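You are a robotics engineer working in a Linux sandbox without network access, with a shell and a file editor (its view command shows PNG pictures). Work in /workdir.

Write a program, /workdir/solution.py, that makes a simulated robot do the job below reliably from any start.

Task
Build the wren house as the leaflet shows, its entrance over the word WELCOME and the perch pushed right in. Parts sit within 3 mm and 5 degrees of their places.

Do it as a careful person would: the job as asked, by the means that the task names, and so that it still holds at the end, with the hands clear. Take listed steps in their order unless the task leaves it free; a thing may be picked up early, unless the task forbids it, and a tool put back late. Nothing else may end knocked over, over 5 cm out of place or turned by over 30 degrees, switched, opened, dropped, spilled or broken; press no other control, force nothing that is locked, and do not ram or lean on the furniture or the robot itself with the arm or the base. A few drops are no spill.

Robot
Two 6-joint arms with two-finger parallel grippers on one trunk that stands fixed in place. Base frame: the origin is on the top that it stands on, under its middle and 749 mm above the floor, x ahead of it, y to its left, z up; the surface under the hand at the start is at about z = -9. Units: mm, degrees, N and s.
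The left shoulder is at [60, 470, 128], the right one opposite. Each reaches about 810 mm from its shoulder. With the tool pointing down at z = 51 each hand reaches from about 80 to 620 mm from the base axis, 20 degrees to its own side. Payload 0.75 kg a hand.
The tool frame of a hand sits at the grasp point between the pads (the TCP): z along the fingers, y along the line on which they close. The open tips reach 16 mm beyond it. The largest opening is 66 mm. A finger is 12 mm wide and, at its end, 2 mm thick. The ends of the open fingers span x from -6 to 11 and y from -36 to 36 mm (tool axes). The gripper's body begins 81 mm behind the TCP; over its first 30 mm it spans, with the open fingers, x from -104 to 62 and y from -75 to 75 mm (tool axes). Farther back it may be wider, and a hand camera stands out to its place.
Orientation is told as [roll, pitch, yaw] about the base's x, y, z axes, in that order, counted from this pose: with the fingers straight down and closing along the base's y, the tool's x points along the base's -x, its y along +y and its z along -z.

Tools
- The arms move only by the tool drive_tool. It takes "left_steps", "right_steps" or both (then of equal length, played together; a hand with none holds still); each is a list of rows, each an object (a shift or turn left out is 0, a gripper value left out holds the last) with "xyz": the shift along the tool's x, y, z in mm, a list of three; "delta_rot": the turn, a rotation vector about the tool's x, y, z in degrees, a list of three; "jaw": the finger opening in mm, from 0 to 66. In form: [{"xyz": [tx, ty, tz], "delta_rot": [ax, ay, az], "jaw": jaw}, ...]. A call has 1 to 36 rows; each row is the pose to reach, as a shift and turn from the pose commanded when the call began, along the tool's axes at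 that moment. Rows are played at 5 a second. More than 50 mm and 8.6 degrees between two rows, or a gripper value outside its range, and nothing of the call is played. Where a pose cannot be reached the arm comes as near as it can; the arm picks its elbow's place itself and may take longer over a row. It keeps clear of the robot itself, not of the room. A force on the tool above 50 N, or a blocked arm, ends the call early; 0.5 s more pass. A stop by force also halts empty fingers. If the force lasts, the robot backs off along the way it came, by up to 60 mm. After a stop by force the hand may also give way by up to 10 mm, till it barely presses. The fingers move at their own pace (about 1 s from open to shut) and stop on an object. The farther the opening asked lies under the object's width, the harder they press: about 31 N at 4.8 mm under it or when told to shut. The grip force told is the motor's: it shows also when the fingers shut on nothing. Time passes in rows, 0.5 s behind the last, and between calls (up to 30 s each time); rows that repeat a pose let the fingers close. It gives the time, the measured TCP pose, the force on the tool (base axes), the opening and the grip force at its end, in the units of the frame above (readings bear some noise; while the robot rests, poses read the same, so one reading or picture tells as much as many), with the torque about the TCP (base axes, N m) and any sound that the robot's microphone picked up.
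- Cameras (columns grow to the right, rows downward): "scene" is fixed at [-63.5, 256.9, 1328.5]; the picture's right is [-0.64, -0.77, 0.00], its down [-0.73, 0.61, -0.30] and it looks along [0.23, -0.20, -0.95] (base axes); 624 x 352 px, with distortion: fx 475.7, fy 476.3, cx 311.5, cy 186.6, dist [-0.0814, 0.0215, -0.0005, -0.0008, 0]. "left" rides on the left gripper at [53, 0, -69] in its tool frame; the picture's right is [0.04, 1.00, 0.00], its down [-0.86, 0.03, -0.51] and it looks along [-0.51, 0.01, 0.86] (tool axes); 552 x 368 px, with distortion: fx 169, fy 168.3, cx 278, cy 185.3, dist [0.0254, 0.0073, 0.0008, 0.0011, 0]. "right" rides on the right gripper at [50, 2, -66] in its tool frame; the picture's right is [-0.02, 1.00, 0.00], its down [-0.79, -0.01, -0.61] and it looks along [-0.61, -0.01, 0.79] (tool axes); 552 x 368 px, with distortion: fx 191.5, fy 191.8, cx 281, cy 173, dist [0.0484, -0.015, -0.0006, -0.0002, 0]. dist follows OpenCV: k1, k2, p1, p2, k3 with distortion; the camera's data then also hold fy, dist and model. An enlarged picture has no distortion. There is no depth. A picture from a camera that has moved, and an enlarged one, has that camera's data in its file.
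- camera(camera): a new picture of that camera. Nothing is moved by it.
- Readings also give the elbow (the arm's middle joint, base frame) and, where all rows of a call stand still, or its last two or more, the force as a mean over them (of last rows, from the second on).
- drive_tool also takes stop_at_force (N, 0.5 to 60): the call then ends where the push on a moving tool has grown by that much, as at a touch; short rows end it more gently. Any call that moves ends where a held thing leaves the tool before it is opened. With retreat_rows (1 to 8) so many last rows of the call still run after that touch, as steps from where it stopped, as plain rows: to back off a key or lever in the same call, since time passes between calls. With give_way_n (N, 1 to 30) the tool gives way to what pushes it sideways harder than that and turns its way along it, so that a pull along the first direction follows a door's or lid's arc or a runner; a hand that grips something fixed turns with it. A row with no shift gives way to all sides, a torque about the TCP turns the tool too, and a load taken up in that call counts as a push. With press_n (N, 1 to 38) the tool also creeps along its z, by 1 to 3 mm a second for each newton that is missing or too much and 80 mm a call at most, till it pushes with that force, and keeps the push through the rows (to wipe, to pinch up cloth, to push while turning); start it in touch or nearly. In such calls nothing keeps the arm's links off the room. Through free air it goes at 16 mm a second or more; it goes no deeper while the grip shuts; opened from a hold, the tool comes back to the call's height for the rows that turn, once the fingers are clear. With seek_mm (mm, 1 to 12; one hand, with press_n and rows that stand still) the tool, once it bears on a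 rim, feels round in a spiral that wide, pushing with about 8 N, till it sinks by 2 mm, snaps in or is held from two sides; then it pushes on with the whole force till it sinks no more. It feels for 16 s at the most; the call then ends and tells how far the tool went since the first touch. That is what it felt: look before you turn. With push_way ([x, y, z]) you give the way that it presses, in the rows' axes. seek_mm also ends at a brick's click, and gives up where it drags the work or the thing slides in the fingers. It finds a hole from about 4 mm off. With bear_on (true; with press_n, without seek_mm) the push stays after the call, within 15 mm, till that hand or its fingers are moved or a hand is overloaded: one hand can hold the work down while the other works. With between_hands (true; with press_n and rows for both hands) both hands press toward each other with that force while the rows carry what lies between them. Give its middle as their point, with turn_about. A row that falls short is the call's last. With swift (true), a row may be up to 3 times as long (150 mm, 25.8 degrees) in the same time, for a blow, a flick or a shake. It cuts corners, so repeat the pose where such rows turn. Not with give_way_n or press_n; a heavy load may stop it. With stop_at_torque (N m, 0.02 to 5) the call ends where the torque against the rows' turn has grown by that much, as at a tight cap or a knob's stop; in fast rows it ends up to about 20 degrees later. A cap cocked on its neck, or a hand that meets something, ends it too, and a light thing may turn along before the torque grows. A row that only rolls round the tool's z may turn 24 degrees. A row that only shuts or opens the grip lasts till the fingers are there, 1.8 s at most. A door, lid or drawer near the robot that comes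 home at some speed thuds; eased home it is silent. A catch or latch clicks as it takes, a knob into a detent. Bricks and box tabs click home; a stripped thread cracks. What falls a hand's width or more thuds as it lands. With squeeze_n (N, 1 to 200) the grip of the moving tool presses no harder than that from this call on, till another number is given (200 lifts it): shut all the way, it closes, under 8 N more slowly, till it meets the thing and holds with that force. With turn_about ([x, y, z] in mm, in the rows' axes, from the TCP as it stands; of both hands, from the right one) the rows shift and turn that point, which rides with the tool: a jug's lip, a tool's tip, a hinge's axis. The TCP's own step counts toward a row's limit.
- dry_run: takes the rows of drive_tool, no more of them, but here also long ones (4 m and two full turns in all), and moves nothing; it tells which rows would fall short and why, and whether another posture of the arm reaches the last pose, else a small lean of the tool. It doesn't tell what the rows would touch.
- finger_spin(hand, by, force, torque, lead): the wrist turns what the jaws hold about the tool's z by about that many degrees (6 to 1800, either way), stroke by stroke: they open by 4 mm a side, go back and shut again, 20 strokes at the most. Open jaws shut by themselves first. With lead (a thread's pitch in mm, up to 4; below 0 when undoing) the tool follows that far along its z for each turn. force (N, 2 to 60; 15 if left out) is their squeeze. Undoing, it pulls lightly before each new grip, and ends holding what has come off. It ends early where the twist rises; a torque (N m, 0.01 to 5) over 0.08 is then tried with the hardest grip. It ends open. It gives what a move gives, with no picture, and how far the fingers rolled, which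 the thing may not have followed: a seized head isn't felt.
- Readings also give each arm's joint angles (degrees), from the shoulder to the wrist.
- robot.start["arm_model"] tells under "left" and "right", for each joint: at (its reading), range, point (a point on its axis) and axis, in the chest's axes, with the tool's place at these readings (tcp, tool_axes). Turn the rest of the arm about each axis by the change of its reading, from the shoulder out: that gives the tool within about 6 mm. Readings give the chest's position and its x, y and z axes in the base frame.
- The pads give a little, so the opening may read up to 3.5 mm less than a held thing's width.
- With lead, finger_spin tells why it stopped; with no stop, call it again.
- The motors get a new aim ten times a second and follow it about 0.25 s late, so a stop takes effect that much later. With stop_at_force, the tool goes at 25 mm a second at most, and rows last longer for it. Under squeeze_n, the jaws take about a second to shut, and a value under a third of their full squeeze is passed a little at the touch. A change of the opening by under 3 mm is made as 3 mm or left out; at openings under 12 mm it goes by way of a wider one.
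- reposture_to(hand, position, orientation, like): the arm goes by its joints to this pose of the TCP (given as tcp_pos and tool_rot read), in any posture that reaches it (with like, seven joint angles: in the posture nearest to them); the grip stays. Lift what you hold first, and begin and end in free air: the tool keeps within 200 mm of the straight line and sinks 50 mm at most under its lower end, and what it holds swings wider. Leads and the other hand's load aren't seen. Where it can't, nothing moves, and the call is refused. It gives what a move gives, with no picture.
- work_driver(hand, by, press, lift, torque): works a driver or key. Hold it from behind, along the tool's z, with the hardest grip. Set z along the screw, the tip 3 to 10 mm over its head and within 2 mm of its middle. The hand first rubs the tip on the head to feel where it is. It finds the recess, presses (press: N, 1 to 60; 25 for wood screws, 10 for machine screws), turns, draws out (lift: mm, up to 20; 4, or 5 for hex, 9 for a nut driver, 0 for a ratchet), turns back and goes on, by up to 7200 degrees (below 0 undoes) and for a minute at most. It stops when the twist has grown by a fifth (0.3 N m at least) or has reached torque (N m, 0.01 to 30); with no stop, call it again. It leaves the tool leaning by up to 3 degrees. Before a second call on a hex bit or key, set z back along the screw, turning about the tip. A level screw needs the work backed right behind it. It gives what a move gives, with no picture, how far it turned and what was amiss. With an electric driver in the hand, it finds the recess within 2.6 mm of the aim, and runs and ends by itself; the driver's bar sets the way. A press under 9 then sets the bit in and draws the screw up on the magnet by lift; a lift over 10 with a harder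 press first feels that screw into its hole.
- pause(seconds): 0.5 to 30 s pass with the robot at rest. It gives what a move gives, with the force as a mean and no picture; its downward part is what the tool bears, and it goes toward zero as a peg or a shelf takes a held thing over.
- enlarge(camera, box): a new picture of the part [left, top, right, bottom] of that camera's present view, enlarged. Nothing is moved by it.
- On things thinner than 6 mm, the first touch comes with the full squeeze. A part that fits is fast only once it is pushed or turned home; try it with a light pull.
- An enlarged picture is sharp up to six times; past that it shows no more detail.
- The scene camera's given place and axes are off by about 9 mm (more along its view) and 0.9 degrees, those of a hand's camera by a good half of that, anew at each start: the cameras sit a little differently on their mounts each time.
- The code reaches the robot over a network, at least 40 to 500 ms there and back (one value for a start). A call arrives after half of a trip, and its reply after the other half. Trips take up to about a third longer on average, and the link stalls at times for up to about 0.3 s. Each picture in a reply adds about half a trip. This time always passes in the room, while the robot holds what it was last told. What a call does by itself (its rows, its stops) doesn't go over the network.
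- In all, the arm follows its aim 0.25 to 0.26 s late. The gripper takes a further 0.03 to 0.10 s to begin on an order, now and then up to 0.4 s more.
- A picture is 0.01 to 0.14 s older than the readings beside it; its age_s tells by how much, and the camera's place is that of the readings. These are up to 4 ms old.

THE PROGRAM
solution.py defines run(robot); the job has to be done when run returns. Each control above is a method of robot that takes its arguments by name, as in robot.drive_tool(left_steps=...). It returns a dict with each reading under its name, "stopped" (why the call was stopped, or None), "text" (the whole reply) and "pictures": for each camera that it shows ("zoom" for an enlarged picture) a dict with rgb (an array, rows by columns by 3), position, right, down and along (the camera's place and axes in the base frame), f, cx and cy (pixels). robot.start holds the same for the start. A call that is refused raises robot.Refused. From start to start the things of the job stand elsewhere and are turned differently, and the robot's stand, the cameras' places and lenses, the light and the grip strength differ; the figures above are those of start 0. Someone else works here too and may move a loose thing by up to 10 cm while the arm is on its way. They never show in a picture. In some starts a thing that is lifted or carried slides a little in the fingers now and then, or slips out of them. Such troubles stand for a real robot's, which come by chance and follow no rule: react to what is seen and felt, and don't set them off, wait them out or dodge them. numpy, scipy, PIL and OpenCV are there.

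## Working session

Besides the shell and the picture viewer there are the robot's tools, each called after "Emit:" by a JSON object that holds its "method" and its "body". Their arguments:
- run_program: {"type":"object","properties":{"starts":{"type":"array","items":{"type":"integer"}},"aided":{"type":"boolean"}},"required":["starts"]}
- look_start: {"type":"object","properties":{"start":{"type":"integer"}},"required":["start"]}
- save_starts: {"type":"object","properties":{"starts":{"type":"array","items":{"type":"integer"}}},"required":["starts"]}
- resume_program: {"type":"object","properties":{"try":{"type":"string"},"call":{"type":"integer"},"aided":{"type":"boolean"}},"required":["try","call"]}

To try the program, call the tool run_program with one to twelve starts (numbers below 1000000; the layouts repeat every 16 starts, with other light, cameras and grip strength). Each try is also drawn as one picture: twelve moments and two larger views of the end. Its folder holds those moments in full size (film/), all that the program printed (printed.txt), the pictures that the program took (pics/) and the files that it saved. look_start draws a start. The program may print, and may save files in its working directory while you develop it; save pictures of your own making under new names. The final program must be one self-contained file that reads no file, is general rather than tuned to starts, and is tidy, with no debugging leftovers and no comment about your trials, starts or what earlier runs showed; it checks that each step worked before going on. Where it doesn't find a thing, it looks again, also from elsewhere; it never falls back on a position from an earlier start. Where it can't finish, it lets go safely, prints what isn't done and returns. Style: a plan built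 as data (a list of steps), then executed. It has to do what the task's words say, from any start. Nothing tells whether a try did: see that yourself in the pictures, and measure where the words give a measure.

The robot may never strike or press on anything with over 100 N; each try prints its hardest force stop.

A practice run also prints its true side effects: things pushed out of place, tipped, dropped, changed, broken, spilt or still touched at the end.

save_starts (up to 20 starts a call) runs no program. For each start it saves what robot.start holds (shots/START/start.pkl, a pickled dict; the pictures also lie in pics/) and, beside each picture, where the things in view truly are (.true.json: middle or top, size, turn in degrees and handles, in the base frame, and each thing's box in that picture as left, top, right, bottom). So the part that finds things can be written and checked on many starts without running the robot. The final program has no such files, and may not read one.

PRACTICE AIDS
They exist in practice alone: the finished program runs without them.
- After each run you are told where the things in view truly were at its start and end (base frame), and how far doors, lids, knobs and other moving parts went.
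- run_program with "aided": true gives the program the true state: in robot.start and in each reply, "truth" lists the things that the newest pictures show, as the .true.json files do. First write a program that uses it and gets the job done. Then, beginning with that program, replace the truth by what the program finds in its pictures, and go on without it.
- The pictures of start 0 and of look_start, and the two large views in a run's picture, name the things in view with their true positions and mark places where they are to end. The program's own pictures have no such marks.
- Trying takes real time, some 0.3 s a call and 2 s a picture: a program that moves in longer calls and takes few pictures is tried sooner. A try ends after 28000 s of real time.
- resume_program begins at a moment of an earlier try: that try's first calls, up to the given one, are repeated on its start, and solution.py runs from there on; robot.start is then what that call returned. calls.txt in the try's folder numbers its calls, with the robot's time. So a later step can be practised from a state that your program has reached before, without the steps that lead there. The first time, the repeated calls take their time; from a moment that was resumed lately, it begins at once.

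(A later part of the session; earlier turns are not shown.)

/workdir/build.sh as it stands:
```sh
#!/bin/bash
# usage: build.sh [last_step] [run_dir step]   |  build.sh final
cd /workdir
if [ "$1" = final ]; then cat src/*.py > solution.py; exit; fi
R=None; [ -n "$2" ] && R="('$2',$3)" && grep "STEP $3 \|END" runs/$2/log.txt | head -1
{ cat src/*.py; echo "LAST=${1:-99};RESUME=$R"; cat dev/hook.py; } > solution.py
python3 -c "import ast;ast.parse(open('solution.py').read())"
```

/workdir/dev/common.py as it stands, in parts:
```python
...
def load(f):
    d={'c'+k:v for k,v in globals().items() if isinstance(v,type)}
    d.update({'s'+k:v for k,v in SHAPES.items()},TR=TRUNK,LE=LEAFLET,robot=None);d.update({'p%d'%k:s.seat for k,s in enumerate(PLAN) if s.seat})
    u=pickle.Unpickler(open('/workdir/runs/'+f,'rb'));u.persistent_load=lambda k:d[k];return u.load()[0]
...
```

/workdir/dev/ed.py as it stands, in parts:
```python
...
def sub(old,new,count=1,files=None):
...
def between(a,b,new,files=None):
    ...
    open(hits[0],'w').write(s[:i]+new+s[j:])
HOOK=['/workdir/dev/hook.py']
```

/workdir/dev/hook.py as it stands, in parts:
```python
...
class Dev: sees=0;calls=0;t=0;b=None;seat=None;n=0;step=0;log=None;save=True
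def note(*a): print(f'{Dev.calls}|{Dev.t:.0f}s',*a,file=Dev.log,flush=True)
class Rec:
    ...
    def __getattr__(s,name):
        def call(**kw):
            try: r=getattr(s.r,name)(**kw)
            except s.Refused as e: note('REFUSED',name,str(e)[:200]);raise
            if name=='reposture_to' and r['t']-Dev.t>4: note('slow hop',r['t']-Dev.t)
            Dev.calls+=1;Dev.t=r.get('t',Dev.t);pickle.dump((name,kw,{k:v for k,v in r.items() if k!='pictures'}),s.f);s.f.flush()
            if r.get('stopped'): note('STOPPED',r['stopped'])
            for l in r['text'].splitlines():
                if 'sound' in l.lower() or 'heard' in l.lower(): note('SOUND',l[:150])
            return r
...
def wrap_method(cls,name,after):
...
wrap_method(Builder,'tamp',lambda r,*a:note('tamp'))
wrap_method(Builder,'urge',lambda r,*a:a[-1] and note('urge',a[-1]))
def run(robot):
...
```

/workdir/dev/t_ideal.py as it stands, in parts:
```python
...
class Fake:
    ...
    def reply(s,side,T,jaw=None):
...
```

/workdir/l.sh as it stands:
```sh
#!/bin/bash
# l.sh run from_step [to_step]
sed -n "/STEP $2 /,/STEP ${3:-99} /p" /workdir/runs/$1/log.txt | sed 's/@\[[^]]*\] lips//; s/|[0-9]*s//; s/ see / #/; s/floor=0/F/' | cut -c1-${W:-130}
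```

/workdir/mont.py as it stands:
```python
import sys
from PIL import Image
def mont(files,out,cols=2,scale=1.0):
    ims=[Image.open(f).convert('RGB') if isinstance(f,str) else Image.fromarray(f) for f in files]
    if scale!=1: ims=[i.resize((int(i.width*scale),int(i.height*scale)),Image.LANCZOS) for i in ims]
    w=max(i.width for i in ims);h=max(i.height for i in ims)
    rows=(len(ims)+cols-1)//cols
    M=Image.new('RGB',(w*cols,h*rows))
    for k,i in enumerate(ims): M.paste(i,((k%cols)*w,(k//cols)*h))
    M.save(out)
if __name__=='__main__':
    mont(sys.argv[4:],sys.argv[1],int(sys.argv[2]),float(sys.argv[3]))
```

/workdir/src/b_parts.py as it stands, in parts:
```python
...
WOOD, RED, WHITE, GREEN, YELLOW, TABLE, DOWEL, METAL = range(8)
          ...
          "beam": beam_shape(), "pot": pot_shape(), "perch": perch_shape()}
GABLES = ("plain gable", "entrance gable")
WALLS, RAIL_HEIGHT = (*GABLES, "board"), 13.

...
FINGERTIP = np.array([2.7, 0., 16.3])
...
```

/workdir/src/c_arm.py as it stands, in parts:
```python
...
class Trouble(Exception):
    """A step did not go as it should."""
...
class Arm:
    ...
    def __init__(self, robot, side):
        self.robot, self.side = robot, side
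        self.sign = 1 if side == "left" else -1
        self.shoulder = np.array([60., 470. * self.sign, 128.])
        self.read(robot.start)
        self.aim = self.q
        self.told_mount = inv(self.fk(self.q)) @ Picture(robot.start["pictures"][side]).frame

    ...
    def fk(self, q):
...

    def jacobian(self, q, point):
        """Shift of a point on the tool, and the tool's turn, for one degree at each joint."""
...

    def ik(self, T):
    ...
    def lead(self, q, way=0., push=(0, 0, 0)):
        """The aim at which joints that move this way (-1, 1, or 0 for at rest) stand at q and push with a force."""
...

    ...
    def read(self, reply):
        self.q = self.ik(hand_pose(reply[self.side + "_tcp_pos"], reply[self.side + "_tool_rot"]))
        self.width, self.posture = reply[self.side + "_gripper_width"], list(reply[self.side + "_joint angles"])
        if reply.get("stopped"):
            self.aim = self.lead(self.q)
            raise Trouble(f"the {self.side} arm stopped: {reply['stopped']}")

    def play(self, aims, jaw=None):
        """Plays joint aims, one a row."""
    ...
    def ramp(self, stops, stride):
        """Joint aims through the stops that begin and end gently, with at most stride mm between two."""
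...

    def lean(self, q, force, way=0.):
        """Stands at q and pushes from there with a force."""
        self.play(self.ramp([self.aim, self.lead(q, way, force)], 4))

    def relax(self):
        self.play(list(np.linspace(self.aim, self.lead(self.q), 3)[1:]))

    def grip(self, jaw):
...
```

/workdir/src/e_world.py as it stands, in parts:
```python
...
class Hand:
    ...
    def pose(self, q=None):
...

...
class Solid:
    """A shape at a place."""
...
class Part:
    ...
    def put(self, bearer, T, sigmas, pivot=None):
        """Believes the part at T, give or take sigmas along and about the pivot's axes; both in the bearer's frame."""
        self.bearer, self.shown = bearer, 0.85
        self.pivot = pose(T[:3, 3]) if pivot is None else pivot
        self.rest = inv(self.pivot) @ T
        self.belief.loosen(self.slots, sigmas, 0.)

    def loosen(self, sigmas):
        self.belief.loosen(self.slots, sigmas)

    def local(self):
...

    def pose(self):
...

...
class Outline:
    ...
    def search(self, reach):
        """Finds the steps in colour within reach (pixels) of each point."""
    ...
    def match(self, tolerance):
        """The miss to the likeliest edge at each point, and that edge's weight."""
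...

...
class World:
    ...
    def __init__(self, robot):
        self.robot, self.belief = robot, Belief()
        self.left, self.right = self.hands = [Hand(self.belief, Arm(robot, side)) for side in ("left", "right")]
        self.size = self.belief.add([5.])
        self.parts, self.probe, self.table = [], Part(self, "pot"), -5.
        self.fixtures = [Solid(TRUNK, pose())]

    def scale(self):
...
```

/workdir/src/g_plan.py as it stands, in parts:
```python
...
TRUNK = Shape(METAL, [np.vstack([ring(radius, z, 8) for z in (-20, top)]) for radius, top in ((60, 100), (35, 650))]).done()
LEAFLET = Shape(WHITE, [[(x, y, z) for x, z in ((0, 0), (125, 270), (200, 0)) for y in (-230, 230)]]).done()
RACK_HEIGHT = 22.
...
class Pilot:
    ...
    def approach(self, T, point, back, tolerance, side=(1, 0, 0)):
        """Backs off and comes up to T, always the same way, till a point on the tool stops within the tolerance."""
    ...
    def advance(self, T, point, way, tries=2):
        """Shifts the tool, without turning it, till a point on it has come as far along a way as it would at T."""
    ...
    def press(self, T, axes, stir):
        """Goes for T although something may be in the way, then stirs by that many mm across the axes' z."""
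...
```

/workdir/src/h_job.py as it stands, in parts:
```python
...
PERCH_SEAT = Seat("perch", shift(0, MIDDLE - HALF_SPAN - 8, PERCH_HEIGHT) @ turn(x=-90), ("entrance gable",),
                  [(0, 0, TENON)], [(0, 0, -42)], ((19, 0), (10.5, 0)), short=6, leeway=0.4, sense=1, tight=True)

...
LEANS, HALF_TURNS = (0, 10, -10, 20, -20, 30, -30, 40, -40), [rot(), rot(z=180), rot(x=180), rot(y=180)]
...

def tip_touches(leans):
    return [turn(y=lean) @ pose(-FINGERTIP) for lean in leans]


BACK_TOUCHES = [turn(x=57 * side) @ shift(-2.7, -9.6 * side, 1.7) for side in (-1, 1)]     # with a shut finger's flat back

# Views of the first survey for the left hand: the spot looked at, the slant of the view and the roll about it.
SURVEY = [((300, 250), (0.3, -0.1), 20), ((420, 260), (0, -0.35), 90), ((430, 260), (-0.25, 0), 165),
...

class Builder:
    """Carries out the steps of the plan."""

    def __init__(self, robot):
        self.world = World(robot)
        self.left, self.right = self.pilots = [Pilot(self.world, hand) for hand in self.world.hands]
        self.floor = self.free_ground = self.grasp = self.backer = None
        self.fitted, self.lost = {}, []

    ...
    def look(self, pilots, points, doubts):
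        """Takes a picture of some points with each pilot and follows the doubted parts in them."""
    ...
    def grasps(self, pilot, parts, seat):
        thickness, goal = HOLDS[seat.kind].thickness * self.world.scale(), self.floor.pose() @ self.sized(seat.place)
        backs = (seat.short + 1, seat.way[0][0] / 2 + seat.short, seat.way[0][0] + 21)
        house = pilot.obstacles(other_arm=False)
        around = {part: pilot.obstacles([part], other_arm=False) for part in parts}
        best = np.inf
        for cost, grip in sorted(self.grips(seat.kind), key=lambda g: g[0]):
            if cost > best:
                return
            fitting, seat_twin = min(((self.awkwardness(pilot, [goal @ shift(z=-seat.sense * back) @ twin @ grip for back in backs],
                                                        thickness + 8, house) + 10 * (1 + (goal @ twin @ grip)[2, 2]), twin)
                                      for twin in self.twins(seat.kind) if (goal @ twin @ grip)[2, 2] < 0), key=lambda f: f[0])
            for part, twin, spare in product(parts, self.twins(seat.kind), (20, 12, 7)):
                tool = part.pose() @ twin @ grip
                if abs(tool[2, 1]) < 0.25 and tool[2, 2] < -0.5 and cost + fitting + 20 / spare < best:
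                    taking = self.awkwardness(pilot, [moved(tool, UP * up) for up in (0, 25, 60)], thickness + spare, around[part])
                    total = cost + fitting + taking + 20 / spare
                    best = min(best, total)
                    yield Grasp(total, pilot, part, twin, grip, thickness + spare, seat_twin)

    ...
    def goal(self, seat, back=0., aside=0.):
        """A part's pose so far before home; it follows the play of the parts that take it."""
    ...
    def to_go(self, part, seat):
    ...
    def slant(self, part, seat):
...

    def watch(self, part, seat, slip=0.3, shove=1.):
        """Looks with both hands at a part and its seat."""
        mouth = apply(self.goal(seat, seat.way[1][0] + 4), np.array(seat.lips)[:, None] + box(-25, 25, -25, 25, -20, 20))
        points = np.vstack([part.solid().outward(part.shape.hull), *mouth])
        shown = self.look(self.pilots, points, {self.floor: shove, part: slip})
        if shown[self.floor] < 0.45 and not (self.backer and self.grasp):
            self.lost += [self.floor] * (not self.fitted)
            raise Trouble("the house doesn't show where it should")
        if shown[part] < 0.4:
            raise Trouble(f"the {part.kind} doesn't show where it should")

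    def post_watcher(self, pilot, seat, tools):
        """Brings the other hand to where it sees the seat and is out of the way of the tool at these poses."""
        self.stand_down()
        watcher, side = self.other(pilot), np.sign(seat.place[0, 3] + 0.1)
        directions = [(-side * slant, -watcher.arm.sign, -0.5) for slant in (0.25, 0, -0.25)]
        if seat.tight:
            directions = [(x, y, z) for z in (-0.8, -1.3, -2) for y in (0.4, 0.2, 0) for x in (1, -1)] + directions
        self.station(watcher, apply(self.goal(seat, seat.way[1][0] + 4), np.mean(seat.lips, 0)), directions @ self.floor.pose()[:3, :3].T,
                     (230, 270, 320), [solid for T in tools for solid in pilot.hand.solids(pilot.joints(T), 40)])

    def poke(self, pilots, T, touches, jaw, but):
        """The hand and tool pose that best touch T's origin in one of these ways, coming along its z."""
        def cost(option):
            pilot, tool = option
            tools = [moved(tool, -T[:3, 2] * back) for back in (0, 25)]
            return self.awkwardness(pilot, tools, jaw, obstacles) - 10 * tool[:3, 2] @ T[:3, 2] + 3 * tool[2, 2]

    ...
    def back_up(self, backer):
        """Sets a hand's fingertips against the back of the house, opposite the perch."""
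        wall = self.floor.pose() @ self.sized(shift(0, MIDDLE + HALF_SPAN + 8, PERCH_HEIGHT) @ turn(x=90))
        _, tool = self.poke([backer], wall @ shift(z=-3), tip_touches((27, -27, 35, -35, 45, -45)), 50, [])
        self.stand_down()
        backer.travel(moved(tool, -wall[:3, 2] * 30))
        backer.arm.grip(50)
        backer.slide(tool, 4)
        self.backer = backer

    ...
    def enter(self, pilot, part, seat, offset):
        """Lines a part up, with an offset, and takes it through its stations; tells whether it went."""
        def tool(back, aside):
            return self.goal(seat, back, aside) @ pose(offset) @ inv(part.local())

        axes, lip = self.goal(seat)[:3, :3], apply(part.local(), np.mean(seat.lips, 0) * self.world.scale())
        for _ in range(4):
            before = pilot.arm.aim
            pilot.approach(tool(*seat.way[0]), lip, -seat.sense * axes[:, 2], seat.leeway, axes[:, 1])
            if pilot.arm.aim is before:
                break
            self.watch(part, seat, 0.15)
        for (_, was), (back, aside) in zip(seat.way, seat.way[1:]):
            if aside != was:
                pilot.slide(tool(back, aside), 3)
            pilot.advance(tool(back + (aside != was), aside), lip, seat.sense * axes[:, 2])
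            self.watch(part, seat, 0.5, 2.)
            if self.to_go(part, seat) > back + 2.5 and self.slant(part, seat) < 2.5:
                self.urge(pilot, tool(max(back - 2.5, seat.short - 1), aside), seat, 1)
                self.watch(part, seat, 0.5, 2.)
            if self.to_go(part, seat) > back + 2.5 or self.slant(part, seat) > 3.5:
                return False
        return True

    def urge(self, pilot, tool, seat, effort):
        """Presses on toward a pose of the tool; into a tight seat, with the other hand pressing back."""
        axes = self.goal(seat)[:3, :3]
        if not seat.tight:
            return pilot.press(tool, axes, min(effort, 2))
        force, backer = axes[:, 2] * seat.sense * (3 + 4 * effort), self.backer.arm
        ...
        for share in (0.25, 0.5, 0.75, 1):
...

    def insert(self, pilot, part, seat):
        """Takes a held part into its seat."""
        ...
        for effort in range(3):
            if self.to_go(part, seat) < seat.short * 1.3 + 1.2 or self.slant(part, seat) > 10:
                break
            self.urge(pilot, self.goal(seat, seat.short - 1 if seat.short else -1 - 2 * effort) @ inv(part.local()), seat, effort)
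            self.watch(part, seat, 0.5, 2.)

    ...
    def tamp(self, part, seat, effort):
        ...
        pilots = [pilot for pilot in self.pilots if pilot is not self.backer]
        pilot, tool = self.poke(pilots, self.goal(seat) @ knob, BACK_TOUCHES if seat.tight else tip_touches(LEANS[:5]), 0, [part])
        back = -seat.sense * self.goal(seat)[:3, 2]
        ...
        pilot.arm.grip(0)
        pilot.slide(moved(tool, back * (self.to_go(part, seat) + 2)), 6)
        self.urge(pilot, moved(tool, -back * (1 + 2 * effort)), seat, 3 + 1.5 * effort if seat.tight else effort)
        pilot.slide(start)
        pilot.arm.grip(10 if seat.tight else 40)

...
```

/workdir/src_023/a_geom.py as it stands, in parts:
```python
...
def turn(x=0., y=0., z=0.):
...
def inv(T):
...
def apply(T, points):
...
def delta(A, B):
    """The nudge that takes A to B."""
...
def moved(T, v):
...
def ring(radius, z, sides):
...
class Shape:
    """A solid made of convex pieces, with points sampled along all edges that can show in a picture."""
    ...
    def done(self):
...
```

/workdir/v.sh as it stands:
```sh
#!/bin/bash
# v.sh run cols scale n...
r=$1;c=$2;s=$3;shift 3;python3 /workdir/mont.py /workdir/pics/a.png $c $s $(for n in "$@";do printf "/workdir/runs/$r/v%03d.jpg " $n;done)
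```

View /workdir/pics/a.png

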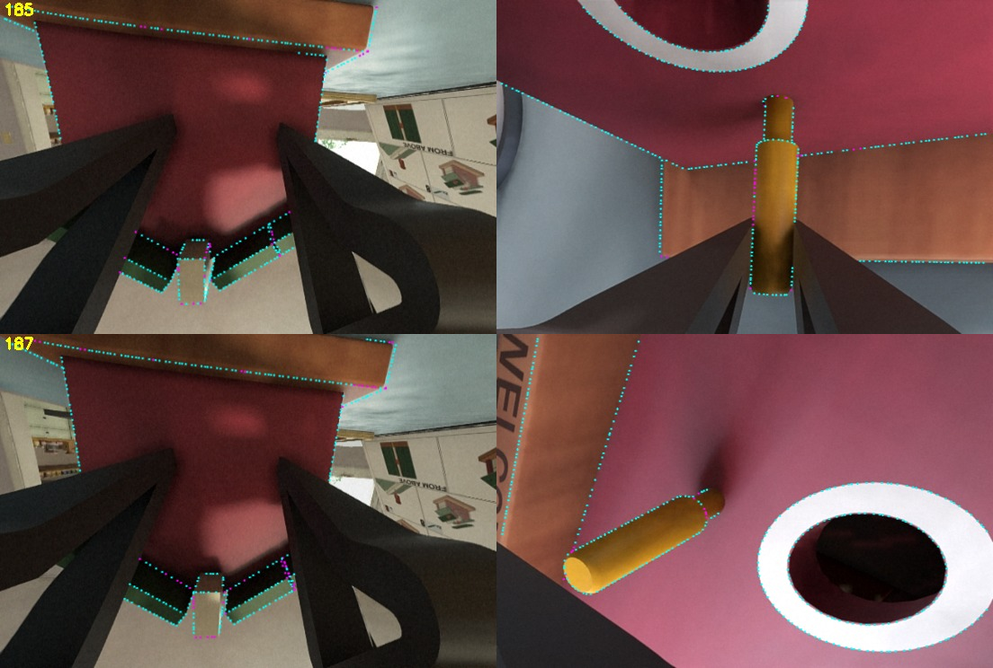

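```bash
cd /workdir && cp -r src src_024
cat > /tmp/e.py <<'E'
import sys;sys.path.insert(0,'/workdir/dev')
from ed import *
sub('''        if reply.get("stopped"):
            self.aim = self.lead(self.q)
            raise Trouble(f"the {self.side} arm stopped: {reply['stopped']}")
''','''        if reply.get("stopped") or "out of reach" in reply.get("text", ""):
            self.aim = self.lead(self.q)
            raise Trouble(f"the {self.side} arm " + (reply["stopped"] or "fell short"))
''')
between('    def lean(self, q, force','    def relax','''    def lean(self, q, force, way=0.):
        """Stands at q and pushes from there with a force; each call makes up for what the joints are off by."""
        self.trim = self.trim + 0.8 * (q - self.q)
        self.play(self.ramp([self.aim, self.lead(q, way, force) + self.trim], 5))

''')
sub('''        self.aim = self.q
''','''        self.aim, self.trim = self.q, 0.
''')
sub('''    def relax(self):
''','''    def relax(self):
        self.trim = 0.
''')
sub('''        self.belief.loosen(self.slots, sigmas, 0.)

    def loosen(self, sigmas):
        self.belief.loosen(self.slots, sigmas)
''','''        self.loosen(sigmas, 0.)

    def loosen(self, sigmas, keep=1.):
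        spread = np.diag(sigmas)
        if self.kind in ROUND:
            spread[3:] -= np.outer(self.rest[:3, 2], self.rest[:3, 2]) @ spread[3:]
        self.belief.loosen(self.slots, spread, keep)
''')
sub('''GABLES = ("plain gable", "entrance gable")
''','''GABLES, ROUND = ("plain gable", "entrance gable"), ("pot", "perch")
''')
sub('''self.fixtures = [Solid(TRUNK, pose())]''','''self.fixtures = [Solid(TRUNK, pose())] + [Solid(SHOULDER, pose(hand.arm.shoulder)) for hand in self.hands]''')
sub('''LEAFLET = Shape(''','''SHOULDER = Shape(METAL, [np.vstack([ring(76, z, 12) for z in (-140, 50)])]).done()
LEAFLET = Shape(''')
sub('TR=TRUNK,','TR=TRUNK,SH=SHOULDER,',files=HOOK);sub('TR=TRUNK,','TR=TRUNK,SH=SHOULDER,',files=['/workdir/dev/common.py'])
between('BACK_TOUCHES = ','# Views of the first','')
between('    def urge(self','    def insert(','''    def pinch(self, pilot, part, seat, most):
        """Both hands press toward each other, harder whenever the part stands still, till it is home."""
        arm, backer, axis = pilot.arm, self.backer.arm, seat.sense * self.goal(seat)[:3, 2]
        line, stand, knob = arm.fk(arm.q), backer.q, np.array(seat.knobs[0]) * self.world.scale()
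        way = np.clip(np.linalg.solve(arm.jacobian(arm.q, line[:3, 3]), np.r_[axis, 0, 0, 0]) / 0.03, -1, 1)
        force, rounds, arm.trim, backer.trim = 4., 0, 0., 0.
        while force <= most and rounds < 30:
            rounds, before = rounds + 1, self.to_go(part, seat)
            line = moved(line, axis * (axis @ (apply(arm.fk(arm.q), FINGERTIP) - apply(line, FINGERTIP))))
            backer.lean(stand, -force * axis)
            arm.lean(arm.ik(line), force * axis, way)
            self.watch(part, seat, 1., 1., [pilot])
            if not pilot.load():
                off = apply(self.goal(seat, self.to_go(part, seat)), knob) - apply(part.pose(), knob)
                line = moved(line, apply(arm.fk(arm.q), FINGERTIP) + off - apply(line, FINGERTIP))
            if self.to_go(part, seat) < 0.7:
                most = min(most, force + 3)
            force += 2.5 * (before - self.to_go(part, seat) < 1)
        end, stand, trims = arm.q, backer.q, (arm.trim, backer.trim)
        for share in (0.6, 0.3, 0.):
            arm.play(arm.ramp([arm.aim, arm.lead(end, 0, share * force * axis) + share * trims[0]], 5))
            backer.play(backer.ramp([backer.aim, backer.lead(stand, 0, -share * force * axis) + share * trims[1]], 5))

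''')
sub('''    def watch(self, part, seat, slip=0.3, shove=1.):''','''    def watch(self, part, seat, slip=0.3, shove=1., pilots=None):''')
sub('''        shown = self.look(self.pilots, points, {self.floor''','''        shown = self.look(pilots or self.pilots, points, {self.floor''')
sub('''            if self.to_go(part, seat) > back + 2.5 and self.slant(part, seat) < 2.5:
                self.urge(pilot, tool(max(back - 2.5, seat.short - 1), aside), seat, 1)
''','''            if seat.tight:
                self.pinch(pilot, part, seat, HELD)
            elif self.to_go(part, seat) > back + 2.5 and self.slant(part, seat) < 2.5:
                pilot.press(tool(max(back - 2.5, seat.short - 1), aside), axes, 1)
''')
sub('''            if self.to_go(part, seat) < seat.short * 1.3 + 1.2 or self.slant(part, seat) > 10:
                break
            self.urge(pilot, self.goal(seat, seat.short - 1 if seat.short else -1 - 2 * effort) @ inv(part.local()), seat, effort)
''','''            if seat.tight or self.to_go(part, seat) < seat.short * 1.3 + 1.2 or self.slant(part, seat) > 10:
                break
            pilot.press(self.goal(seat, seat.short - 1 if seat.short else -1 - 2 * effort) @ inv(part.local()), self.goal(seat)[:3, :3], effort)
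''')
sub('BACK_TOUCHES if seat.tight else tip_touches(LEANS[:5])','tip_touches(LEVEL_LEANS if seat.tight else LEANS[:5])')
sub('tip_touches((27, -27, 35, -35, 45, -45))','tip_touches(LEVEL_LEANS)')
sub('''def tip_touches(leans):
    return [turn(y=lean) @ pose(-FINGERTIP) for lean in leans]
''','''LEVEL_LEANS = (27, -27, 35, -35, 45, -45)      # for a level push close over the work top


def tip_touches(leans):
    """Tool poses that touch the origin from behind with the leading corner of the fingertips."""
    return [turn(y=lean) @ pose(-FINGERTIP + (4.8 * np.sign(lean), 0, 0)) for lean in leans]
''')
sub('''        self.urge(pilot, moved(tool, -back * (1 + 2 * effort)), seat, 3 + 1.5 * effort if seat.tight else effort)
''','''        if seat.tight:
            touch = inv(self.goal(seat) @ knob) @ tool
            for gap in (5, 3):
                self.watch(part, seat, 0.3, 2.)
                T = pose(apply(part.pose(), knob[:3, 3]), (self.goal(seat) @ knob)[:3, :3]) @ touch
                pilot.approach(moved(T, back * gap), FINGERTIP, back, 0.8)
            pilot.advance(moved(T, -back * 2), FINGERTIP, -back)
            self.pinch(pilot, part, seat, 36)
        else:
            pilot.press(moved(tool, -back * (1 + 2 * effort)), self.goal(seat)[:3, :3], effort)
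''')
sub('''back * (self.to_go(part, seat) + 2)), 6)''','''back * (self.to_go(part, seat) + 2 + 8 * seat.tight)), 6)''')
sub('''((19, 0), (10.5, 0)), short=6, leeway=0.4''','''((19, 0), (11, 0)), leeway=0.5''')
sub('''class Builder:''','''HELD = 9
class Builder:''')
sub('''wrap_method(Builder,'urge',lambda r,*a:a[-1] and note('urge',a[-1]))''','''wrap_method(Pilot,'press',lambda r,*a:a[-1] and note('urge',a[-1]))
wrap_method(Arm,'lean',lambda r,a,q,f,*k:note(' lean',a.side[0],round(np.linalg.norm(f)),'off',delta(a.fk(q)@pose(FINGERTIP),a.fk(a.q)@pose(FINGERTIP)),'trim',a.trim,'F',np.round(Dev.last[a.side+'_force'])))''',files=HOOK)
sub("Dev.calls+=1;","Dev.calls+=1;Dev.last=r;",files=HOOK)
E
python3 /tmp/e.py && ./build.sh 15 024_start8 14
```

```text
894|1048s STEP 14 perch, pushed right in real 1324 cpu 147
```

Emit:
{"method": "resume_program", "body": {"try": "024_start8", "call": 894}}

```text
start 8: the program ran to its end; ended at 1170 s after 88 calls; force stops 0; side effects: none; picture: runs/025_start8/film.png
truly, at the start (base frame, mm): wren house floor middle [437.0, -15.0, 8.0], turned 176.0 degrees; entrance gable middle [384.0, 269.0, 59.0], turned 95.0 degrees; plain gable middle [446.0, 275.0, 59.0], turned -85.0 degrees; side board middle [313.0, 324.0, 19.0], turned 95.0 degrees; side board middle [324.0, 203.0, 19.0], turned 95.0 degrees; side board middle [256.0, 319.0, 19.0], turned -85.0 degrees; side board middle [267.0, 198.0, 19.0], turned -85.0 degrees; roof slat middle [454.0, -168.0, 14.0], turned 98.0 degrees; roof slat middle [469.0, -222.0, 14.0], turned 101.0 degrees; roof slat middle [478.0, -302.0, 14.0], turned 88.0 degrees; roof slat middle [474.0, -383.0, 14.0], turned -76.0 degrees; ridge beam middle [255.0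, -252.0, 13.0], turned 95.0 degrees; chimney pot middle [349.0, -193.0, 18.0], turned 50.0 degrees; perch middle [325.0, -353.0, 7.0], turned 83.0 degrees; roof rack middle [408.0, -271.0, 1.0], turned -83.0 degrees; wall rack middle [351.0, 266.0, 2.0], turned -85.0 degrees
truly, at the end (base frame, mm): wren house floor middle [262.0, 1.0, 8.0], turned 0.0 degrees; entrance gable middle [262.0, -37.0, 68.0], turned 0.0 degrees; plain gable middle [262.0, 69.0, 68.0], turned 180.0 degrees; roof slat middle [234.0, 16.0, 117.0], turned -180.0 degrees; roof slat middle [290.0, 16.0, 117.0], turned -180.0 degrees; roof slat middle [202.0, 16.0, 95.0], turned -180.0 degrees; roof slat middle [322.0, 16.0, 95.0], turned -180.0 degrees; ridge beam middle [262.0, 16.0, 131.0], turned 90.0 degrees; chimney pot middle [262.0, 15.0, 157.0], turned 111.0 degrees; perch middle [262.0, -70.0, 47.0], turned 0.0 degrees; wall rack middle [351.0, 266.0, 2.0], turned -85.0 degrees; roof rack middle [409.0, -269.0, 1.0], turned -84.0 degrees
FAILED step 14 the perch doesn't show where it should
```

```bash
cd /workdir && W=150 ./l.sh 025_start8 14 | sed 's/  */ /g' | tail -n +7 | head -60
```

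```text
912 #167 F.85 perch=0.83 [0.4 -0. 33.8] ang [-3.3 -2.6 -0.2] d[2.7 0.3 -1. 0.3 -4.4 -0.4]
915 #168 F.86 perch=0.79 [-0.4 0.8 23.7] ang [0. -0.2 0.1] d[2.6 0.3 -0.9 0.2 -4.5 -0.3]
921 #169 F.82 perch=0.77 [-0.6 1.1 23.5] ang [-0.3 -0.5 0.1] d[2.7 0.3 -0.9 0.3 -4.9 -0.4]
927 #170 F.86 perch=0.76 [0.2 -0.2 17. ] ang [-0.2 0.2 -0.2] d[2.8 0.3 -1.1 0.3 -5. -0.5]
933 #171 F.81 perch=0.81 [0.1 0.2 17.9] ang [-0.4 0.2 -0.2] d[2.9 0.3 -1.1 0.3 -5.1 -0.4]
937 #172 F.84 perch=0.86 [-0.1 0.2 12.5] ang [-0.6 -0.2 -0.2] d[2.9 0.3 -1.1 0.4 -5.6 -0.6]
938 lean l 4 off [ 0.6 -0.4 0.4 -0.2 -0.1 -0.1] trim [0. 0. 0. 0. 0. 0.] F [-0. -1. -2.]
939 lean r 4 off [-0. 0.5 -0. -0. 0.1 -0.1] trim [ 0. 0. -0. 0. 0. 0.] F [-8. -9. 3.]
940 #173 F.93 perch=0.80 [-0.4 0.6 12.3] ang [-1. -0.5 -0.1] d[2.9 0.3 -1.1 0.5 -6.1 -0.7]
941 lean l 7 off [ 0.2 -0.3 0.2 -0.1 0.3 0.2] trim [-0.1 -0.1 0.1 0.1 -0.1 -0.2] F [-1. 1. -2.]
942 lean r 7 off [ 0.8 1.2 0.2 -0. 0.3 -0.2] trim [ 0. 0. -0.1 -0.2 0. 0.1] F [ -9. -11. 2.]
943 #174 F.92 perch=0.77 [-0.1 0.4 12.5] ang [-1.3 -0.5 0. ] d[3. 0.3 -1.2 0.4 -6.4 -0.6]
944 lean l 9 off [ 0.1 -0.2 0.1 -0.1 0.4 0.2] trim [-0.1 -0.1 0.1 0.1 -0.2 0.1] F [-1. 3. -3.]
945 lean r 9 off [ 1.1 0.1 0.1 0.1 0.1 -0.1] trim [ 0.1 -0. -0.1 -0.3 -0. -0.1] F [ -7. -11. 2.]
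946 #175 F.89 perch=0.78 [-0.3 0.7 12.3] ang [-1.4 -0.9 -0.2] d[3. 0.3 -1.2 0.5 -6.6 -0.7]
957 #176 F.79 perch=0.80 [0.4 -0.4 13. ] ang [0.3 0.2 0. ] d[0.5 -0.1 -0.9 0.3 0.2 0. ]
965 grip 0.0
968 #177 WWF.88 perch=0.00 [0.4 -0.4 13. ] ang [0.3 0.2 0. ] d[0.5 -0.1 -0.9 0.3 0.2 0. ]
968 TROUBLE the perch doesn't show where it should
970 #178 WWF.87 perch=0.00 [0.4 -0.4 13. ] ang [0.3 0.2 0. ] d[0.5 -0.1 -0.9 0.3 0.2 0. ]
970 TROUBLE the perch doesn't show where it should
972 #179 WWF.87 perch=0.00 [0.4 -0.3 13. ] ang [0.3 0.2 0. ] d[0.5 -0.1 -0.9 0.3 0.2 0. ]
972 TROUBLE the perch doesn't show where it should
974 #180 WWF.87 perch=0.00 [0.4 -0.3 13.1] ang [0.3 0.2 -0. ] d[0.6 -0.1 -0.9 0.3 0.2 0. ]
974 TROUBLE the perch doesn't show where it should
976 #181 WWF.87 perch=0.00 [0.5 -0.3 13.1] ang [0.2 0.2 0. ] d[0.6 -0.1 -0.9 0.2 0.2 0. ]
976 TROUBLE the perch doesn't show where it should
976 FAILED the perch doesn't show where it should
```

```bash
cd /workdir && ./v.sh 025_start8 1 0.7 176 177
```

```text
(no output)
```

View /workdir/pics/a.png

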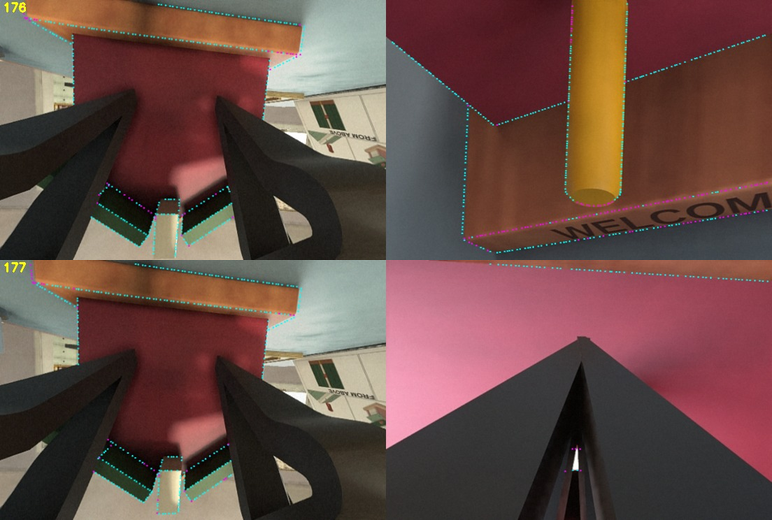

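```bash
cd /workdir && cat > /tmp/e.py <<'E'
import sys;sys.path.insert(0,'/workdir/dev')
from ed import *
sub('tip_touches(LEVEL_LEANS if seat.tight else LEANS[:5])','tip_touches(LEVEL_LEANS[1::2] if seat.tight else LEANS[:5])')
sub("+ 10 * (1 + (goal @ twin @ grip)[2, 2]), twin)","+ 10 + (goal @ twin @ grip)[2, :3] @ (-1.5 * seat.tight, 0, 10), twin)")
E
python3 /tmp/e.py && ./build.sh 15 024_start8 14
```

```text
894|1048s STEP 14 perch, pushed right in real 1324 cpu 147
```

Emit:
{"method": "resume_program", "body": {"try": "024_start8", "call": 894}}

```text
start 8: the program ran to its end; ended at 1223 s after 143 calls; force stops 0; side effects: none; picture: runs/026_start8/film.png
truly, at the start (base frame, mm): wren house floor middle [437.0, -15.0, 8.0], turned 176.0 degrees; entrance gable middle [384.0, 269.0, 59.0], turned 95.0 degrees; plain gable middle [446.0, 275.0, 59.0], turned -85.0 degrees; side board middle [313.0, 324.0, 19.0], turned 95.0 degrees; side board middle [324.0, 203.0, 19.0], turned 95.0 degrees; side board middle [256.0, 319.0, 19.0], turned -85.0 degrees; side board middle [267.0, 198.0, 19.0], turned -85.0 degrees; roof slat middle [454.0, -168.0, 14.0], turned 98.0 degrees; roof slat middle [469.0, -222.0, 14.0], turned 101.0 degrees; roof slat middle [478.0, -302.0, 14.0], turned 88.0 degrees; roof slat middle [474.0, -383.0, 14.0], turned -76.0 degrees; ridge beam middle [255.0, -252.0, 13.0], turned 95.0 degrees; chimney pot middle [349.0, -193.0, 18.0], turned 50.0 degrees; perch middle [325.0, -353.0, 7.0], turned 83.0 degrees; roof rack middle [408.0, -271.0, 1.0], turned -83.0 degrees; wall rack middle [351.0, 266.0, 2.0], turned -85.0 degrees
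truly, at the end (base frame, mm): wren house floor middle [261.0, 4.0, 8.0], turned -1.0 degrees; entrance gable middle [261.0, -35.0, 68.0], turned -1.0 degrees; plain gable middle [261.0, 71.0, 68.0], turned 179.0 degrees; roof slat middle [233.0, 18.0, 117.0], turned 180.0 degrees; roof slat middle [289.0, 18.0, 117.0], turned 180.0 degrees; roof slat middle [201.0, 19.0, 95.0], turned 180.0 degrees; roof slat middle [321.0, 17.0, 95.0], turned 180.0 degrees; ridge beam middle [261.0, 18.0, 131.0], turned 89.0 degrees; chimney pot middle [261.0, 18.0, 157.0], turned 110.0 degrees; perch middle [260.0, -55.0, 48.0], turned -1.0 degrees; wall rack middle [351.0, 266.0, 2.0], turned -85.0 degrees; roof rack middle [408.0, -269.0, 1.0], turned -84.0 degrees
```

```bash
cd /workdir && W=150 ./l.sh 026_start8 14 | sed 's/  */ /g; s/ d\[.*//; s/trim \[[^]]*\]//' | sed -n '/grip 0/,$p' | head -70
```

```text
963 grip 0.0
966 #176 F.83 perch=0.91 [0.8 -0.1 13.8] ang [0.4 -1.5 0. ]
970 #177 F.82 perch=0.86 [0.4 0.3 13.6] ang [0.1 -1.6 -0. ]
975 lean l 4 off [ 0.9 -1. 0.9 -0.3 -0. 0.2]  F [ 2. -2. -0.]
976 lean r 4 off [ 0.5 0.3 -1.2 -0. 0.2 -0.2]  F [-7. -8. 3.]
977 #178 F.76 perch=0.84 [-0.3 0.2 13. ] ang [-1.2 -1.8 0. ]
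978 lean l 6 off [ 0.4 -1.3 0.9 -0.3 -0. 0.1]  F [ 4. -4. -2.]
979 lean r 6 off [ 2.8 0.9 0.9 0. 0.1 -0.5]  F [-3. -7. 3.]
980 #179 F.76 perch=0.86 [-0.4 0.2 13. ] ang [-2.2 -3.5 0. ]
981 lean l 9 off [-1.5 0.8 -1.2 0.4 0.5 -0.2]  F [-1. -0. -4.]
982 lean r 9 off [ 3.5 2.3 1.4 0.6 -0.4 -0.6]  F [-1. -7. 4.]
983 #180 F.74 perch=0.84 [-0.3 0. 13.1] ang [-2.1 -4.6 0. ]
984 lean l 12 off [ 0.5 0.2 -0.2 0.1 0.1 -0. ]  F [ 2. 2. -2.]
985 lean r 12 off [ 4. 0.8 0.7 0.2 -0.4 -0.9]  F [-0. -8. 4.]
986 #181 F.75 perch=0.87 [-0.3 0.3 13.1] ang [-1.8 -6. 0. ]
987 lean l 14 off [ 3. 0.6 0.3 -0.2 -0.5 0.1]  F [ 2. 2. -2.]
988 lean r 14 off [ 2.1 0.4 -0.9 -0.3 0.1 -0.6]  F [ -2. -12. 0.]
989 #182 F.75 perch=0.87 [-0.6 0.7 12.4] ang [0.2 -4.6 0. ]
990 lean l 16 off [ 2.8 0.7 0.1 -0.1 -0.3 0.2]  F [ 2. 4. -4.]
991 lean r 16 off [ 2. 0.1 -0.5 -0.2 0.3 -0.2]  F [ 5. -7. 0.]
992 #183 F.77 perch=0.88 [-0.5 0.5 12.1] ang [0.9 -2.8 0. ]
993 lean l 19 off [ 3.1 0.8 -0.1 -0.1 -0.3 0.3]  F [ 4. 5. -3.]
994 lean r 19 off [-0.7 0.7 -2.4 -0.1 0.2 0.2]  F [ 6. -8. -2.]
995 #184 F.74 perch=0.83 [-0.7 1. 11.4] ang [1.9 0.4 -0. ]
996 lean l 21 off [ 2.6 1.2 0.1 -0.2 0.1 0.5]  F [ 8. 4. -5.]
997 lean r 21 off [-2.5 0.7 -3. -0.4 0.8 -0.1]  F [ 1. -10. -6.]
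998 #185 WWF.70 perch=0.72 [-0.9 1.5 10.5] ang [2.3 3.1 -0. ]
999 lean l 24 off [ 2.1 1.2 -0.3 -0.1 0.4 0.6]  F [ 4. 8. -4.]
1000 lean r 24 off [-4.5 0.4 -3.4 -0.3 0.9 0.2]  F [ -2. -12. -8.]
1001 #186 WF.72 perch=0.76 [-0.7 1.2 10.3] ang [2.3 4.6 -0. ]
1002 lean l 26 off [ 1.4 1. -0.5 -0. 0.4 0.6]  F [ 8. 6. -5.]
1003 lean r 26 off [-0.4 2.4 2.1 0.4 0.3 0.1]  F [ -1. -12. -7.]
1004 #187 WF.75 perch=0.90 [0. 0.4 8.1] ang [-3.4 0.6 -0. ]
1005 lean l 26 off [ 0.8 1. -0.7 -0. 0.4 0.5]  F [ 6. 8. -6.]
1006 lean r 26 off [ 3.9 2.2 4.4 0.5 -0.5 -0.3]  F [ -1. -13. -2.]
1007 #188 F.79 perch=0.87 [-0.3 0.7 6.2] ang [-5.2 -3.2 0. ]
1008 lean l 26 off [ 0.2 1.1 -1. 0.1 0.4 0.3]  F [ 5. 7. -8.]
1009 lean r 26 off [ 6.7 1.9 5.7 0.5 -0.8 -0.8]  F [ -7. -18. 2.]
1010 #189 F.81 perch=0.83 [-0.5 0.6 5.2] ang [-6.6 -6.7 0. ]
1011 lean l 29 off [-1.2 0.9 -0.9 0.3 0.7 0.3]  F [ 4. 12. -8.]
1012 lean r 29 off [ 6. 0.2 2.9 0.2 -0.4 -0.8]  F [ -4. -19. 3.]
1013 #190 F.81 perch=0.88 [-0.5 0.6 4.7] ang [-5.4 -6.7 0. ]
1014 lean l 32 off [-0.3 0.3 -0. 0. -0.1 -0.1]  F [ 4. 13. -5.]
1015 lean r 32 off [-2.3 2.9 -0.4 -0.1 0.2 0.5]  F [ -2. -18. 2.]
1016 #191 F.82 perch=0.84 [-0.1 0.1 1.1] ang [-1.1 -2.3 0. ]
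1017 lean l 32 off [-0.3 0.3 -0. 0. -0.2 -0.1]  F [ 2. 15. -5.]
1018 lean r 32 off [ 4.2 0.3 -0.4 -0.1 -0.5 0.2]  F [ 5. -17. 5.]
1019 #192 F.81 perch=0.81 [0. 0.1 0.5] ang [-0.6 -1.3 0. ]
1020 lean l 34 off [-0.7 0.5 -0.3 0.3 0.2 -0.2]  F [-2. 17. -6.]
1021 lean r 34 off [-1. 1.9 -2.3 -0.1 0. 0.2]  F [ -3. -21. 4.]
1022 #193 F.79 perch=0.79 [-0. -0. 0.2] ang [-1.9 -1.1 -0. ]
1030 tamp
1032 #194 F.75 perch=0.76 [0.1 -0.4 0.2] ang [-0.4 -0.3 -0. ]
1032 END
1032 OFF pla 0.6/0.5 ent 1.3/0.5 boa 1.0/0.4 boa 1.0/0.2 boa 1.4/1.3 boa 0.3/0.8 bea 0.3/0.1 sla 0.7/0.2 sla 1.4/0.4 sla 0.6/0.7 sla 0.8/0.4 pot 0.2/0
```

```bash
cd /workdir && cat > /tmp/e.py <<'E'
import sys;sys.path.insert(0,'/workdir/dev')
from ed import *
sub('''        self.trim = self.trim + 0.8 * (q - self.q)
        self.play(self.ramp([self.aim, self.lead(q, way, force) + self.trim], 5))''','''        self.trim = self.trim + 0.35 * (q - self.q)
        self.play(self.ramp([self.aim, self.lead(q, way, force) + self.trim + 0.4 * (q - self.q)], 5))''')
sub('force += 2.5 *','force += 4 *')
sub('most = min(most, force + 3)','most = min(most, force + 4)')
sub('HELD = 9','HELD = 40')
sub('part, seat, 36)','part, seat, 52)')
E
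python3 /tmp/e.py && ./build.sh 15 024_start8 14; cat > p.sh <<'E'
#!/bin/bash
# p.sh run : pinch log, one line a round
python3 - $1 <<'P'
import sys,re
L=open(f'/workdir/runs/{sys.argv[1]}/log.txt').read().split('STEP 14')[1].splitlines();row=''
for l in L:
    l=' '.join(l.split()[1:]).replace('[ ','[').replace(' ]',']')
    m=re.match(r'lean (.) (\d+) off \[(\S+) (\S+) (\S+) .* F (.*)',l)
    if m: row+=f'{m[1]}{m[2]} {m[3]},{m[5]} F{m[6].replace(".","")} ';continue
    m=re.search(r'lips \[\S+ \S+ (\S+)\] ang \[(\S+ \S+) \S+ (d.*)',l)
    if row and m: print(row,'go',m[1],'ang',m[2],' '.join(m[3].split()[:3:2]));row=''
    elif not l.startswith(('see','OFF')): print(l[:100])
print([l for l in L if ' see ' in l][-1].split('lips')[-1][:45])
P
E
chmod +x p.sh
```

```text
894|1048s STEP 14 perch, pushed right in real 1324 cpu 147
```

Emit:
{"method": "resume_program", "body": {"try": "024_start8", "call": 894}}

```text
start 8: the program ran to its end; ended at 1366 s after 268 calls; force stops 0; side effects: none; picture: runs/027_start8/film.png
truly, at the start (base frame, mm): wren house floor middle [437.0, -15.0, 8.0], turned 176.0 degrees; entrance gable middle [384.0, 269.0, 59.0], turned 95.0 degrees; plain gable middle [446.0, 275.0, 59.0], turned -85.0 degrees; side board middle [313.0, 324.0, 19.0], turned 95.0 degrees; side board middle [324.0, 203.0, 19.0], turned 95.0 degrees; side board middle [256.0, 319.0, 19.0], turned -85.0 degrees; side board middle [267.0, 198.0, 19.0], turned -85.0 degrees; roof slat middle [454.0, -168.0, 14.0], turned 98.0 degrees; roof slat middle [469.0, -222.0, 14.0], turned 101.0 degrees; roof slat middle [478.0, -302.0, 14.0], turned 88.0 degrees; roof slat middle [474.0, -383.0, 14.0], turned -76.0 degrees; ridge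 beam middle [255.0, -252.0, 13.0], turned 95.0 degrees; chimney pot middle [349.0, -193.0, 18.0], turned 50.0 degrees; perch middle [325.0, -353.0, 7.0], turned 83.0 degrees; roof rack middle [408.0, -271.0, 1.0], turned -83.0 degrees; wall rack middle [351.0, 266.0, 2.0], turned -85.0 degrees
truly, at the end (base frame, mm): wren house floor middle [294.0, 3.0, 8.0], turned 25.0 degrees; entrance gable middle [310.0, -33.0, 68.0], turned 25.0 degrees; plain gable middle [266.0, 64.0, 68.0], turned -155.0 degrees; side board middle [335.0, 37.0, 67.0], turned 114.0 degrees; roof slat middle [263.0, 4.0, 117.0], turned -155.0 degrees; roof slat middle [313.0, 27.0, 118.0], turned -154.0 degrees; roof slat middle [234.0, -9.0, 95.0], turned -155.0 degrees; roof slat middle [350.0, 46.0, 96.0], turned -147.0 degrees; ridge beam middle [288.0, 16.0, 131.0], turned 115.0 degrees; chimney pot middle [288.0, 16.0, 157.0], turned 134.0 degrees; perch middle [320.0, -57.0, 47.0], turned 21.0 degrees; wall rack middle [351.0, 266.0, 2.0], turned -85.0 degrees; roof rack middle [408.0, -269.0, 1.0], turned -84.0 degrees
FAILED step 14 the perch doesn't show where it should
```

```bash
cd /workdir && ./p.sh 027_start8
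```

```text
pushed right in real 0 cpu 1
grasp right 4.3 jaw 31 tip [0. 1. -24.7] z [0. 0.8 0.6] q [54. 10. 120. 43. 29. 110.]
grip 10.5
l4 -0.2,0.2 F[0 -1 -2] r4 0.2,-0. F[-6 -10 2]  go 12.3 ang -0.7 -0.1 d[2.6 -1.7
l8 -1.,0.3 F[-1 3 -2] r8 0.7,0.1 F[-4 -8 2]  go 12.2 ang -1.1 -0.1 d[2.7 -1.8
l12 1.,1.3 F[-1 2 -0] r12 1.6,0.2 F[-7 -13 2]  go 12.1 ang -1.3 0.5 d[2.7 -1.6
l16 1.,1.1 F[-3 4 -1] r16 1.9,0. F[-6 -12 0]  go 12.1 ang -2.2 0.5 d[2.8 -1.7
l20 2.5,1.6 F[3 4 -2] r20 2.4,-0.1 F[-9 -15 -0]  go 11.8 ang -2. 0.7 d[2.8 -1.8
l24 2.4,2.1 F[1 3 -2] r24 2.6,-0. F[-5 -16 -2]  go 11.9 ang -1.2 0.7 d[2.6 -1.6
l28 2.7,2.1 F[2 5 -3] r28 2.9,0.6 F[-6 -18 0]  go 11.5 ang -1.5 1.1 d[2.7 -1.6
l32 2.1,0.4 F[3 6 -5] r32 3.2,1.3 F[-6 -19 -2]  go 11.5 ang -1.9 1. d[2.7 -1.7
l36 2.8,0.4 F[1 10 -3] r36 3.6,1.3 F[-8 -21 -0]  go 10.6 ang -1.7 1.2 d[2.7 -1.6
l40 4.5,1.9 F[3 9 -1] r40 4.4,1.5 F[-8 -21 -1]  go 7.8 ang -0.2 1.4 d[2.4 -1.4
l40 1.8,1.5 F[1 10 -2] r40 3.8,2.4 F[-5 -22 -1]  go 7.3 ang -0.4 0.8 d[2.4 -1.4
grip 0.0
l4 -0.,-0.2 F[-0 0 0] r4 -0.2,-1.1 F[-5 -7 1]  go 6.8 ang -2.8 0.9 d[-0. 0.8
l8 -1.,-0.2 F[1 0 -4] r8 0.3,-2.4 F[-5 -8 2]  go 6.8 ang -3.5 0.8 d[-0.1 0.9
l12 -1.2,0.6 F[-1 -1 -5] r12 1.3,-1.9 F[-6 -10 3]  go 6.8 ang -1.1 -0.2 d[-0. 0.9
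l16 -1.6,0.5 F[-1 -0 -4] r16 3.,-1.1 F[-6 -12 2]  go 6.4 ang 1.3 -2.5 d[0.2 1.3
l20 0.2,1.7 F[1 4 -4] r20 3.9,-1.5 F[-7 -11 -1]  go 5.9 ang 1.1 -4. d[0.3 1.6
l24 1.6,1.5 F[1 5 -2] r24 4.2,-1.9 F[-3 -11 -3]  go 6. ang 0.8 -4.5 d[0.2 1.3
l28 1.5,1.5 F[2 6 -2] r28 4.6,-1.5 F[1 -9 -4]  go 5.7 ang 0.4 -4.9 d[0.2 1.5
l32 1.5,1.4 F[1 6 -4] r32 5.,-1.6 F[1 -11 -6]  go 5.7 ang 0.2 -5.6 d[0.1 1.6
l36 1.2,1.6 F[-3 8 -2] r36 4.6,-1. F[-3 -12 -6]  go 5.3 ang -0.3 -5.8 d[-0.1 1.8
l40 1.5,1.3 F[0 7 -8] r40 4.9,-0.8 F[1 -11 -9]  go 5.2 ang -0.6 -6.2 d[-0.1 1.9
l44 3.1,1.2 F[2 12 -5] r44 4.9,-1. F[4 -13 -8]  go 5.1 ang -1.3 -6.3 d[-0.2 2.
l48 2.2,1. F[-2 14 -4] r48 5.,-0.8 F[1 -14 -8]  go 4.9 ang -1.3 -6.3 d[-0.3 2.2
l52 2.2,1. F[2 10 -6] r52 5.,0.2 F[2 -16 -10]  go 4.6 ang -2. -6.2 d[-0.5 2.4
tamp
grip 0.0
l4 0.6,0.6 F[0 -1 -1] r4 -0.2,-0.5 F[-5 -7 4]  go 5.5 ang -3.9 -5.9 d[0.5 -1.9
l8 0.2,0.7 F[1 -0 -3] r8 1.4,3.2 F[2 0 4]  go 5.8 ang -2.7 2.9 d[-1.2 -2.8
l12 -1.,0. F[-1 0 -3] r12 0.5,-0.7 F[-7 -7 2]  go 6.3 ang -1. 4. d[-1.2 -3.4
l16 -0.4,0.8 F[-1 2 -3] r16 1.,1.2 F[-5 -7 3]  go 6.6 ang 0.2 4.1 d[-1.1 -3.7
l20 -0.8,0.9 F[0 1 -3] r20 4.,2.4 F[-6 -7 2]  go 6.5 ang 0.9 4.1 d[-0.9 -3.8
l24 -1.5,1.4 F[1 0 -6] r24 4.4,3.6 F[-7 -7 1]  go 6.3 ang 0.2 3.5 d[-0.6 -3.6
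l28 -1.5,1.5 F[-0 1 -5] r28 6.3,4.4 F[-7 -7 1]  go 6.1 ang -0.3 2.9 d[-0.1 -3.5
l32 -1.1,1.9 F[-0 2 -6] r32 12.2,1.2 F[-8 -14 1]  go 6.2 ang -0.6 2. d[0.6 -3.6
l36 3.9,2.6 F[2 4 -3] r36 14.8,-0.5 F[-8 -16 3]  go 6.3 ang -0.7 1.3 d[1.3 -3.9
l40 7.2,2.2 F[6 5 -5] r40 7.,1.9 F[-5 -10 2]  go 12.1 ang 2.2 2.7 d[0.9 -9.6
TROUBLE the perch doesn't show where it should
grip 0.0
l4 0.7,0.5 F[-0 3 0] r4 0.4,-0.5 F[-5 -7 3]  go 4.9 ang -1.4 3.5 d[-1.1 -2.5
l4 0.7,0.5 F[3 -2 -2] r4 1.6,-1. F[-7 -6 2]  go 5.2 ang -1.1 3.4 d[-1.2 -2.8
l8 -1.7,-0.4 F[-1 0 -1] r8 1.9,0.4 F[-7 -6 1]  go 5.4 ang -0.9 3.2 d[-1.3 -3.2
l12 -0.8,1.2 F[-4 1 -2] r12 3.9,1.5 F[-8 -6 2]  go 4.9 ang 0.2 3.4 d[-1.5 -2.6
l16 0.5,2.5 F[2 -2 -3] r16 4.9,4.6 F[-7 -7 2]  go 5. ang -0.2 2.8 d[-1.6 -2.9
l20 0.3,2.5 F[2 0 -5] r20 5.8,5.7 F[-8 -6 0]  go 5. ang -0.3 2.4 d[-1.8 -2.8
l24 -1.,1.6 F[-1 1 -5] r24 5.6,7.6 F[-8 -8 1]  go 5.4 ang -1.2 2. d[-1.5 -3.1
l28 0.2,2.5 F[0 -0 -3] r28 6.6,8. F[-8 -10 -0]  go 5.9 ang -1.4 1.5 d[-0.3 -3.8
l32 1.9,2.7 F[2 2 -6] r32 12.8,6.5 F[-9 -13 -0]  go 3.2 ang 5.3 4.1 d[-3.7 -1.2
l32 0.7,2.1 F[3 -0 -4] r32 11.4,14.1 F[-10 -10 -4]  go 4.5 ang 2.3 2.8 d[-1.6 -2.9
l36 -1.1,1.2 F[2 0 -8] r36 10.3,14.4 F[-11 -9 -6]  go 4.9 ang 2.4 2.6 d[-1.7 -3.
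TROUBLE the perch doesn't show where it should
TROUBLE the perch doesn't show where it should
TROUBLE the perch doesn't show where it should
TROUBLE the perch doesn't show where it should
FAILED the perch doesn't show where it should
 [-0.5 6. 4.7] ang [2.4 2.9 -0. ] d[-2.3 7.9 
```

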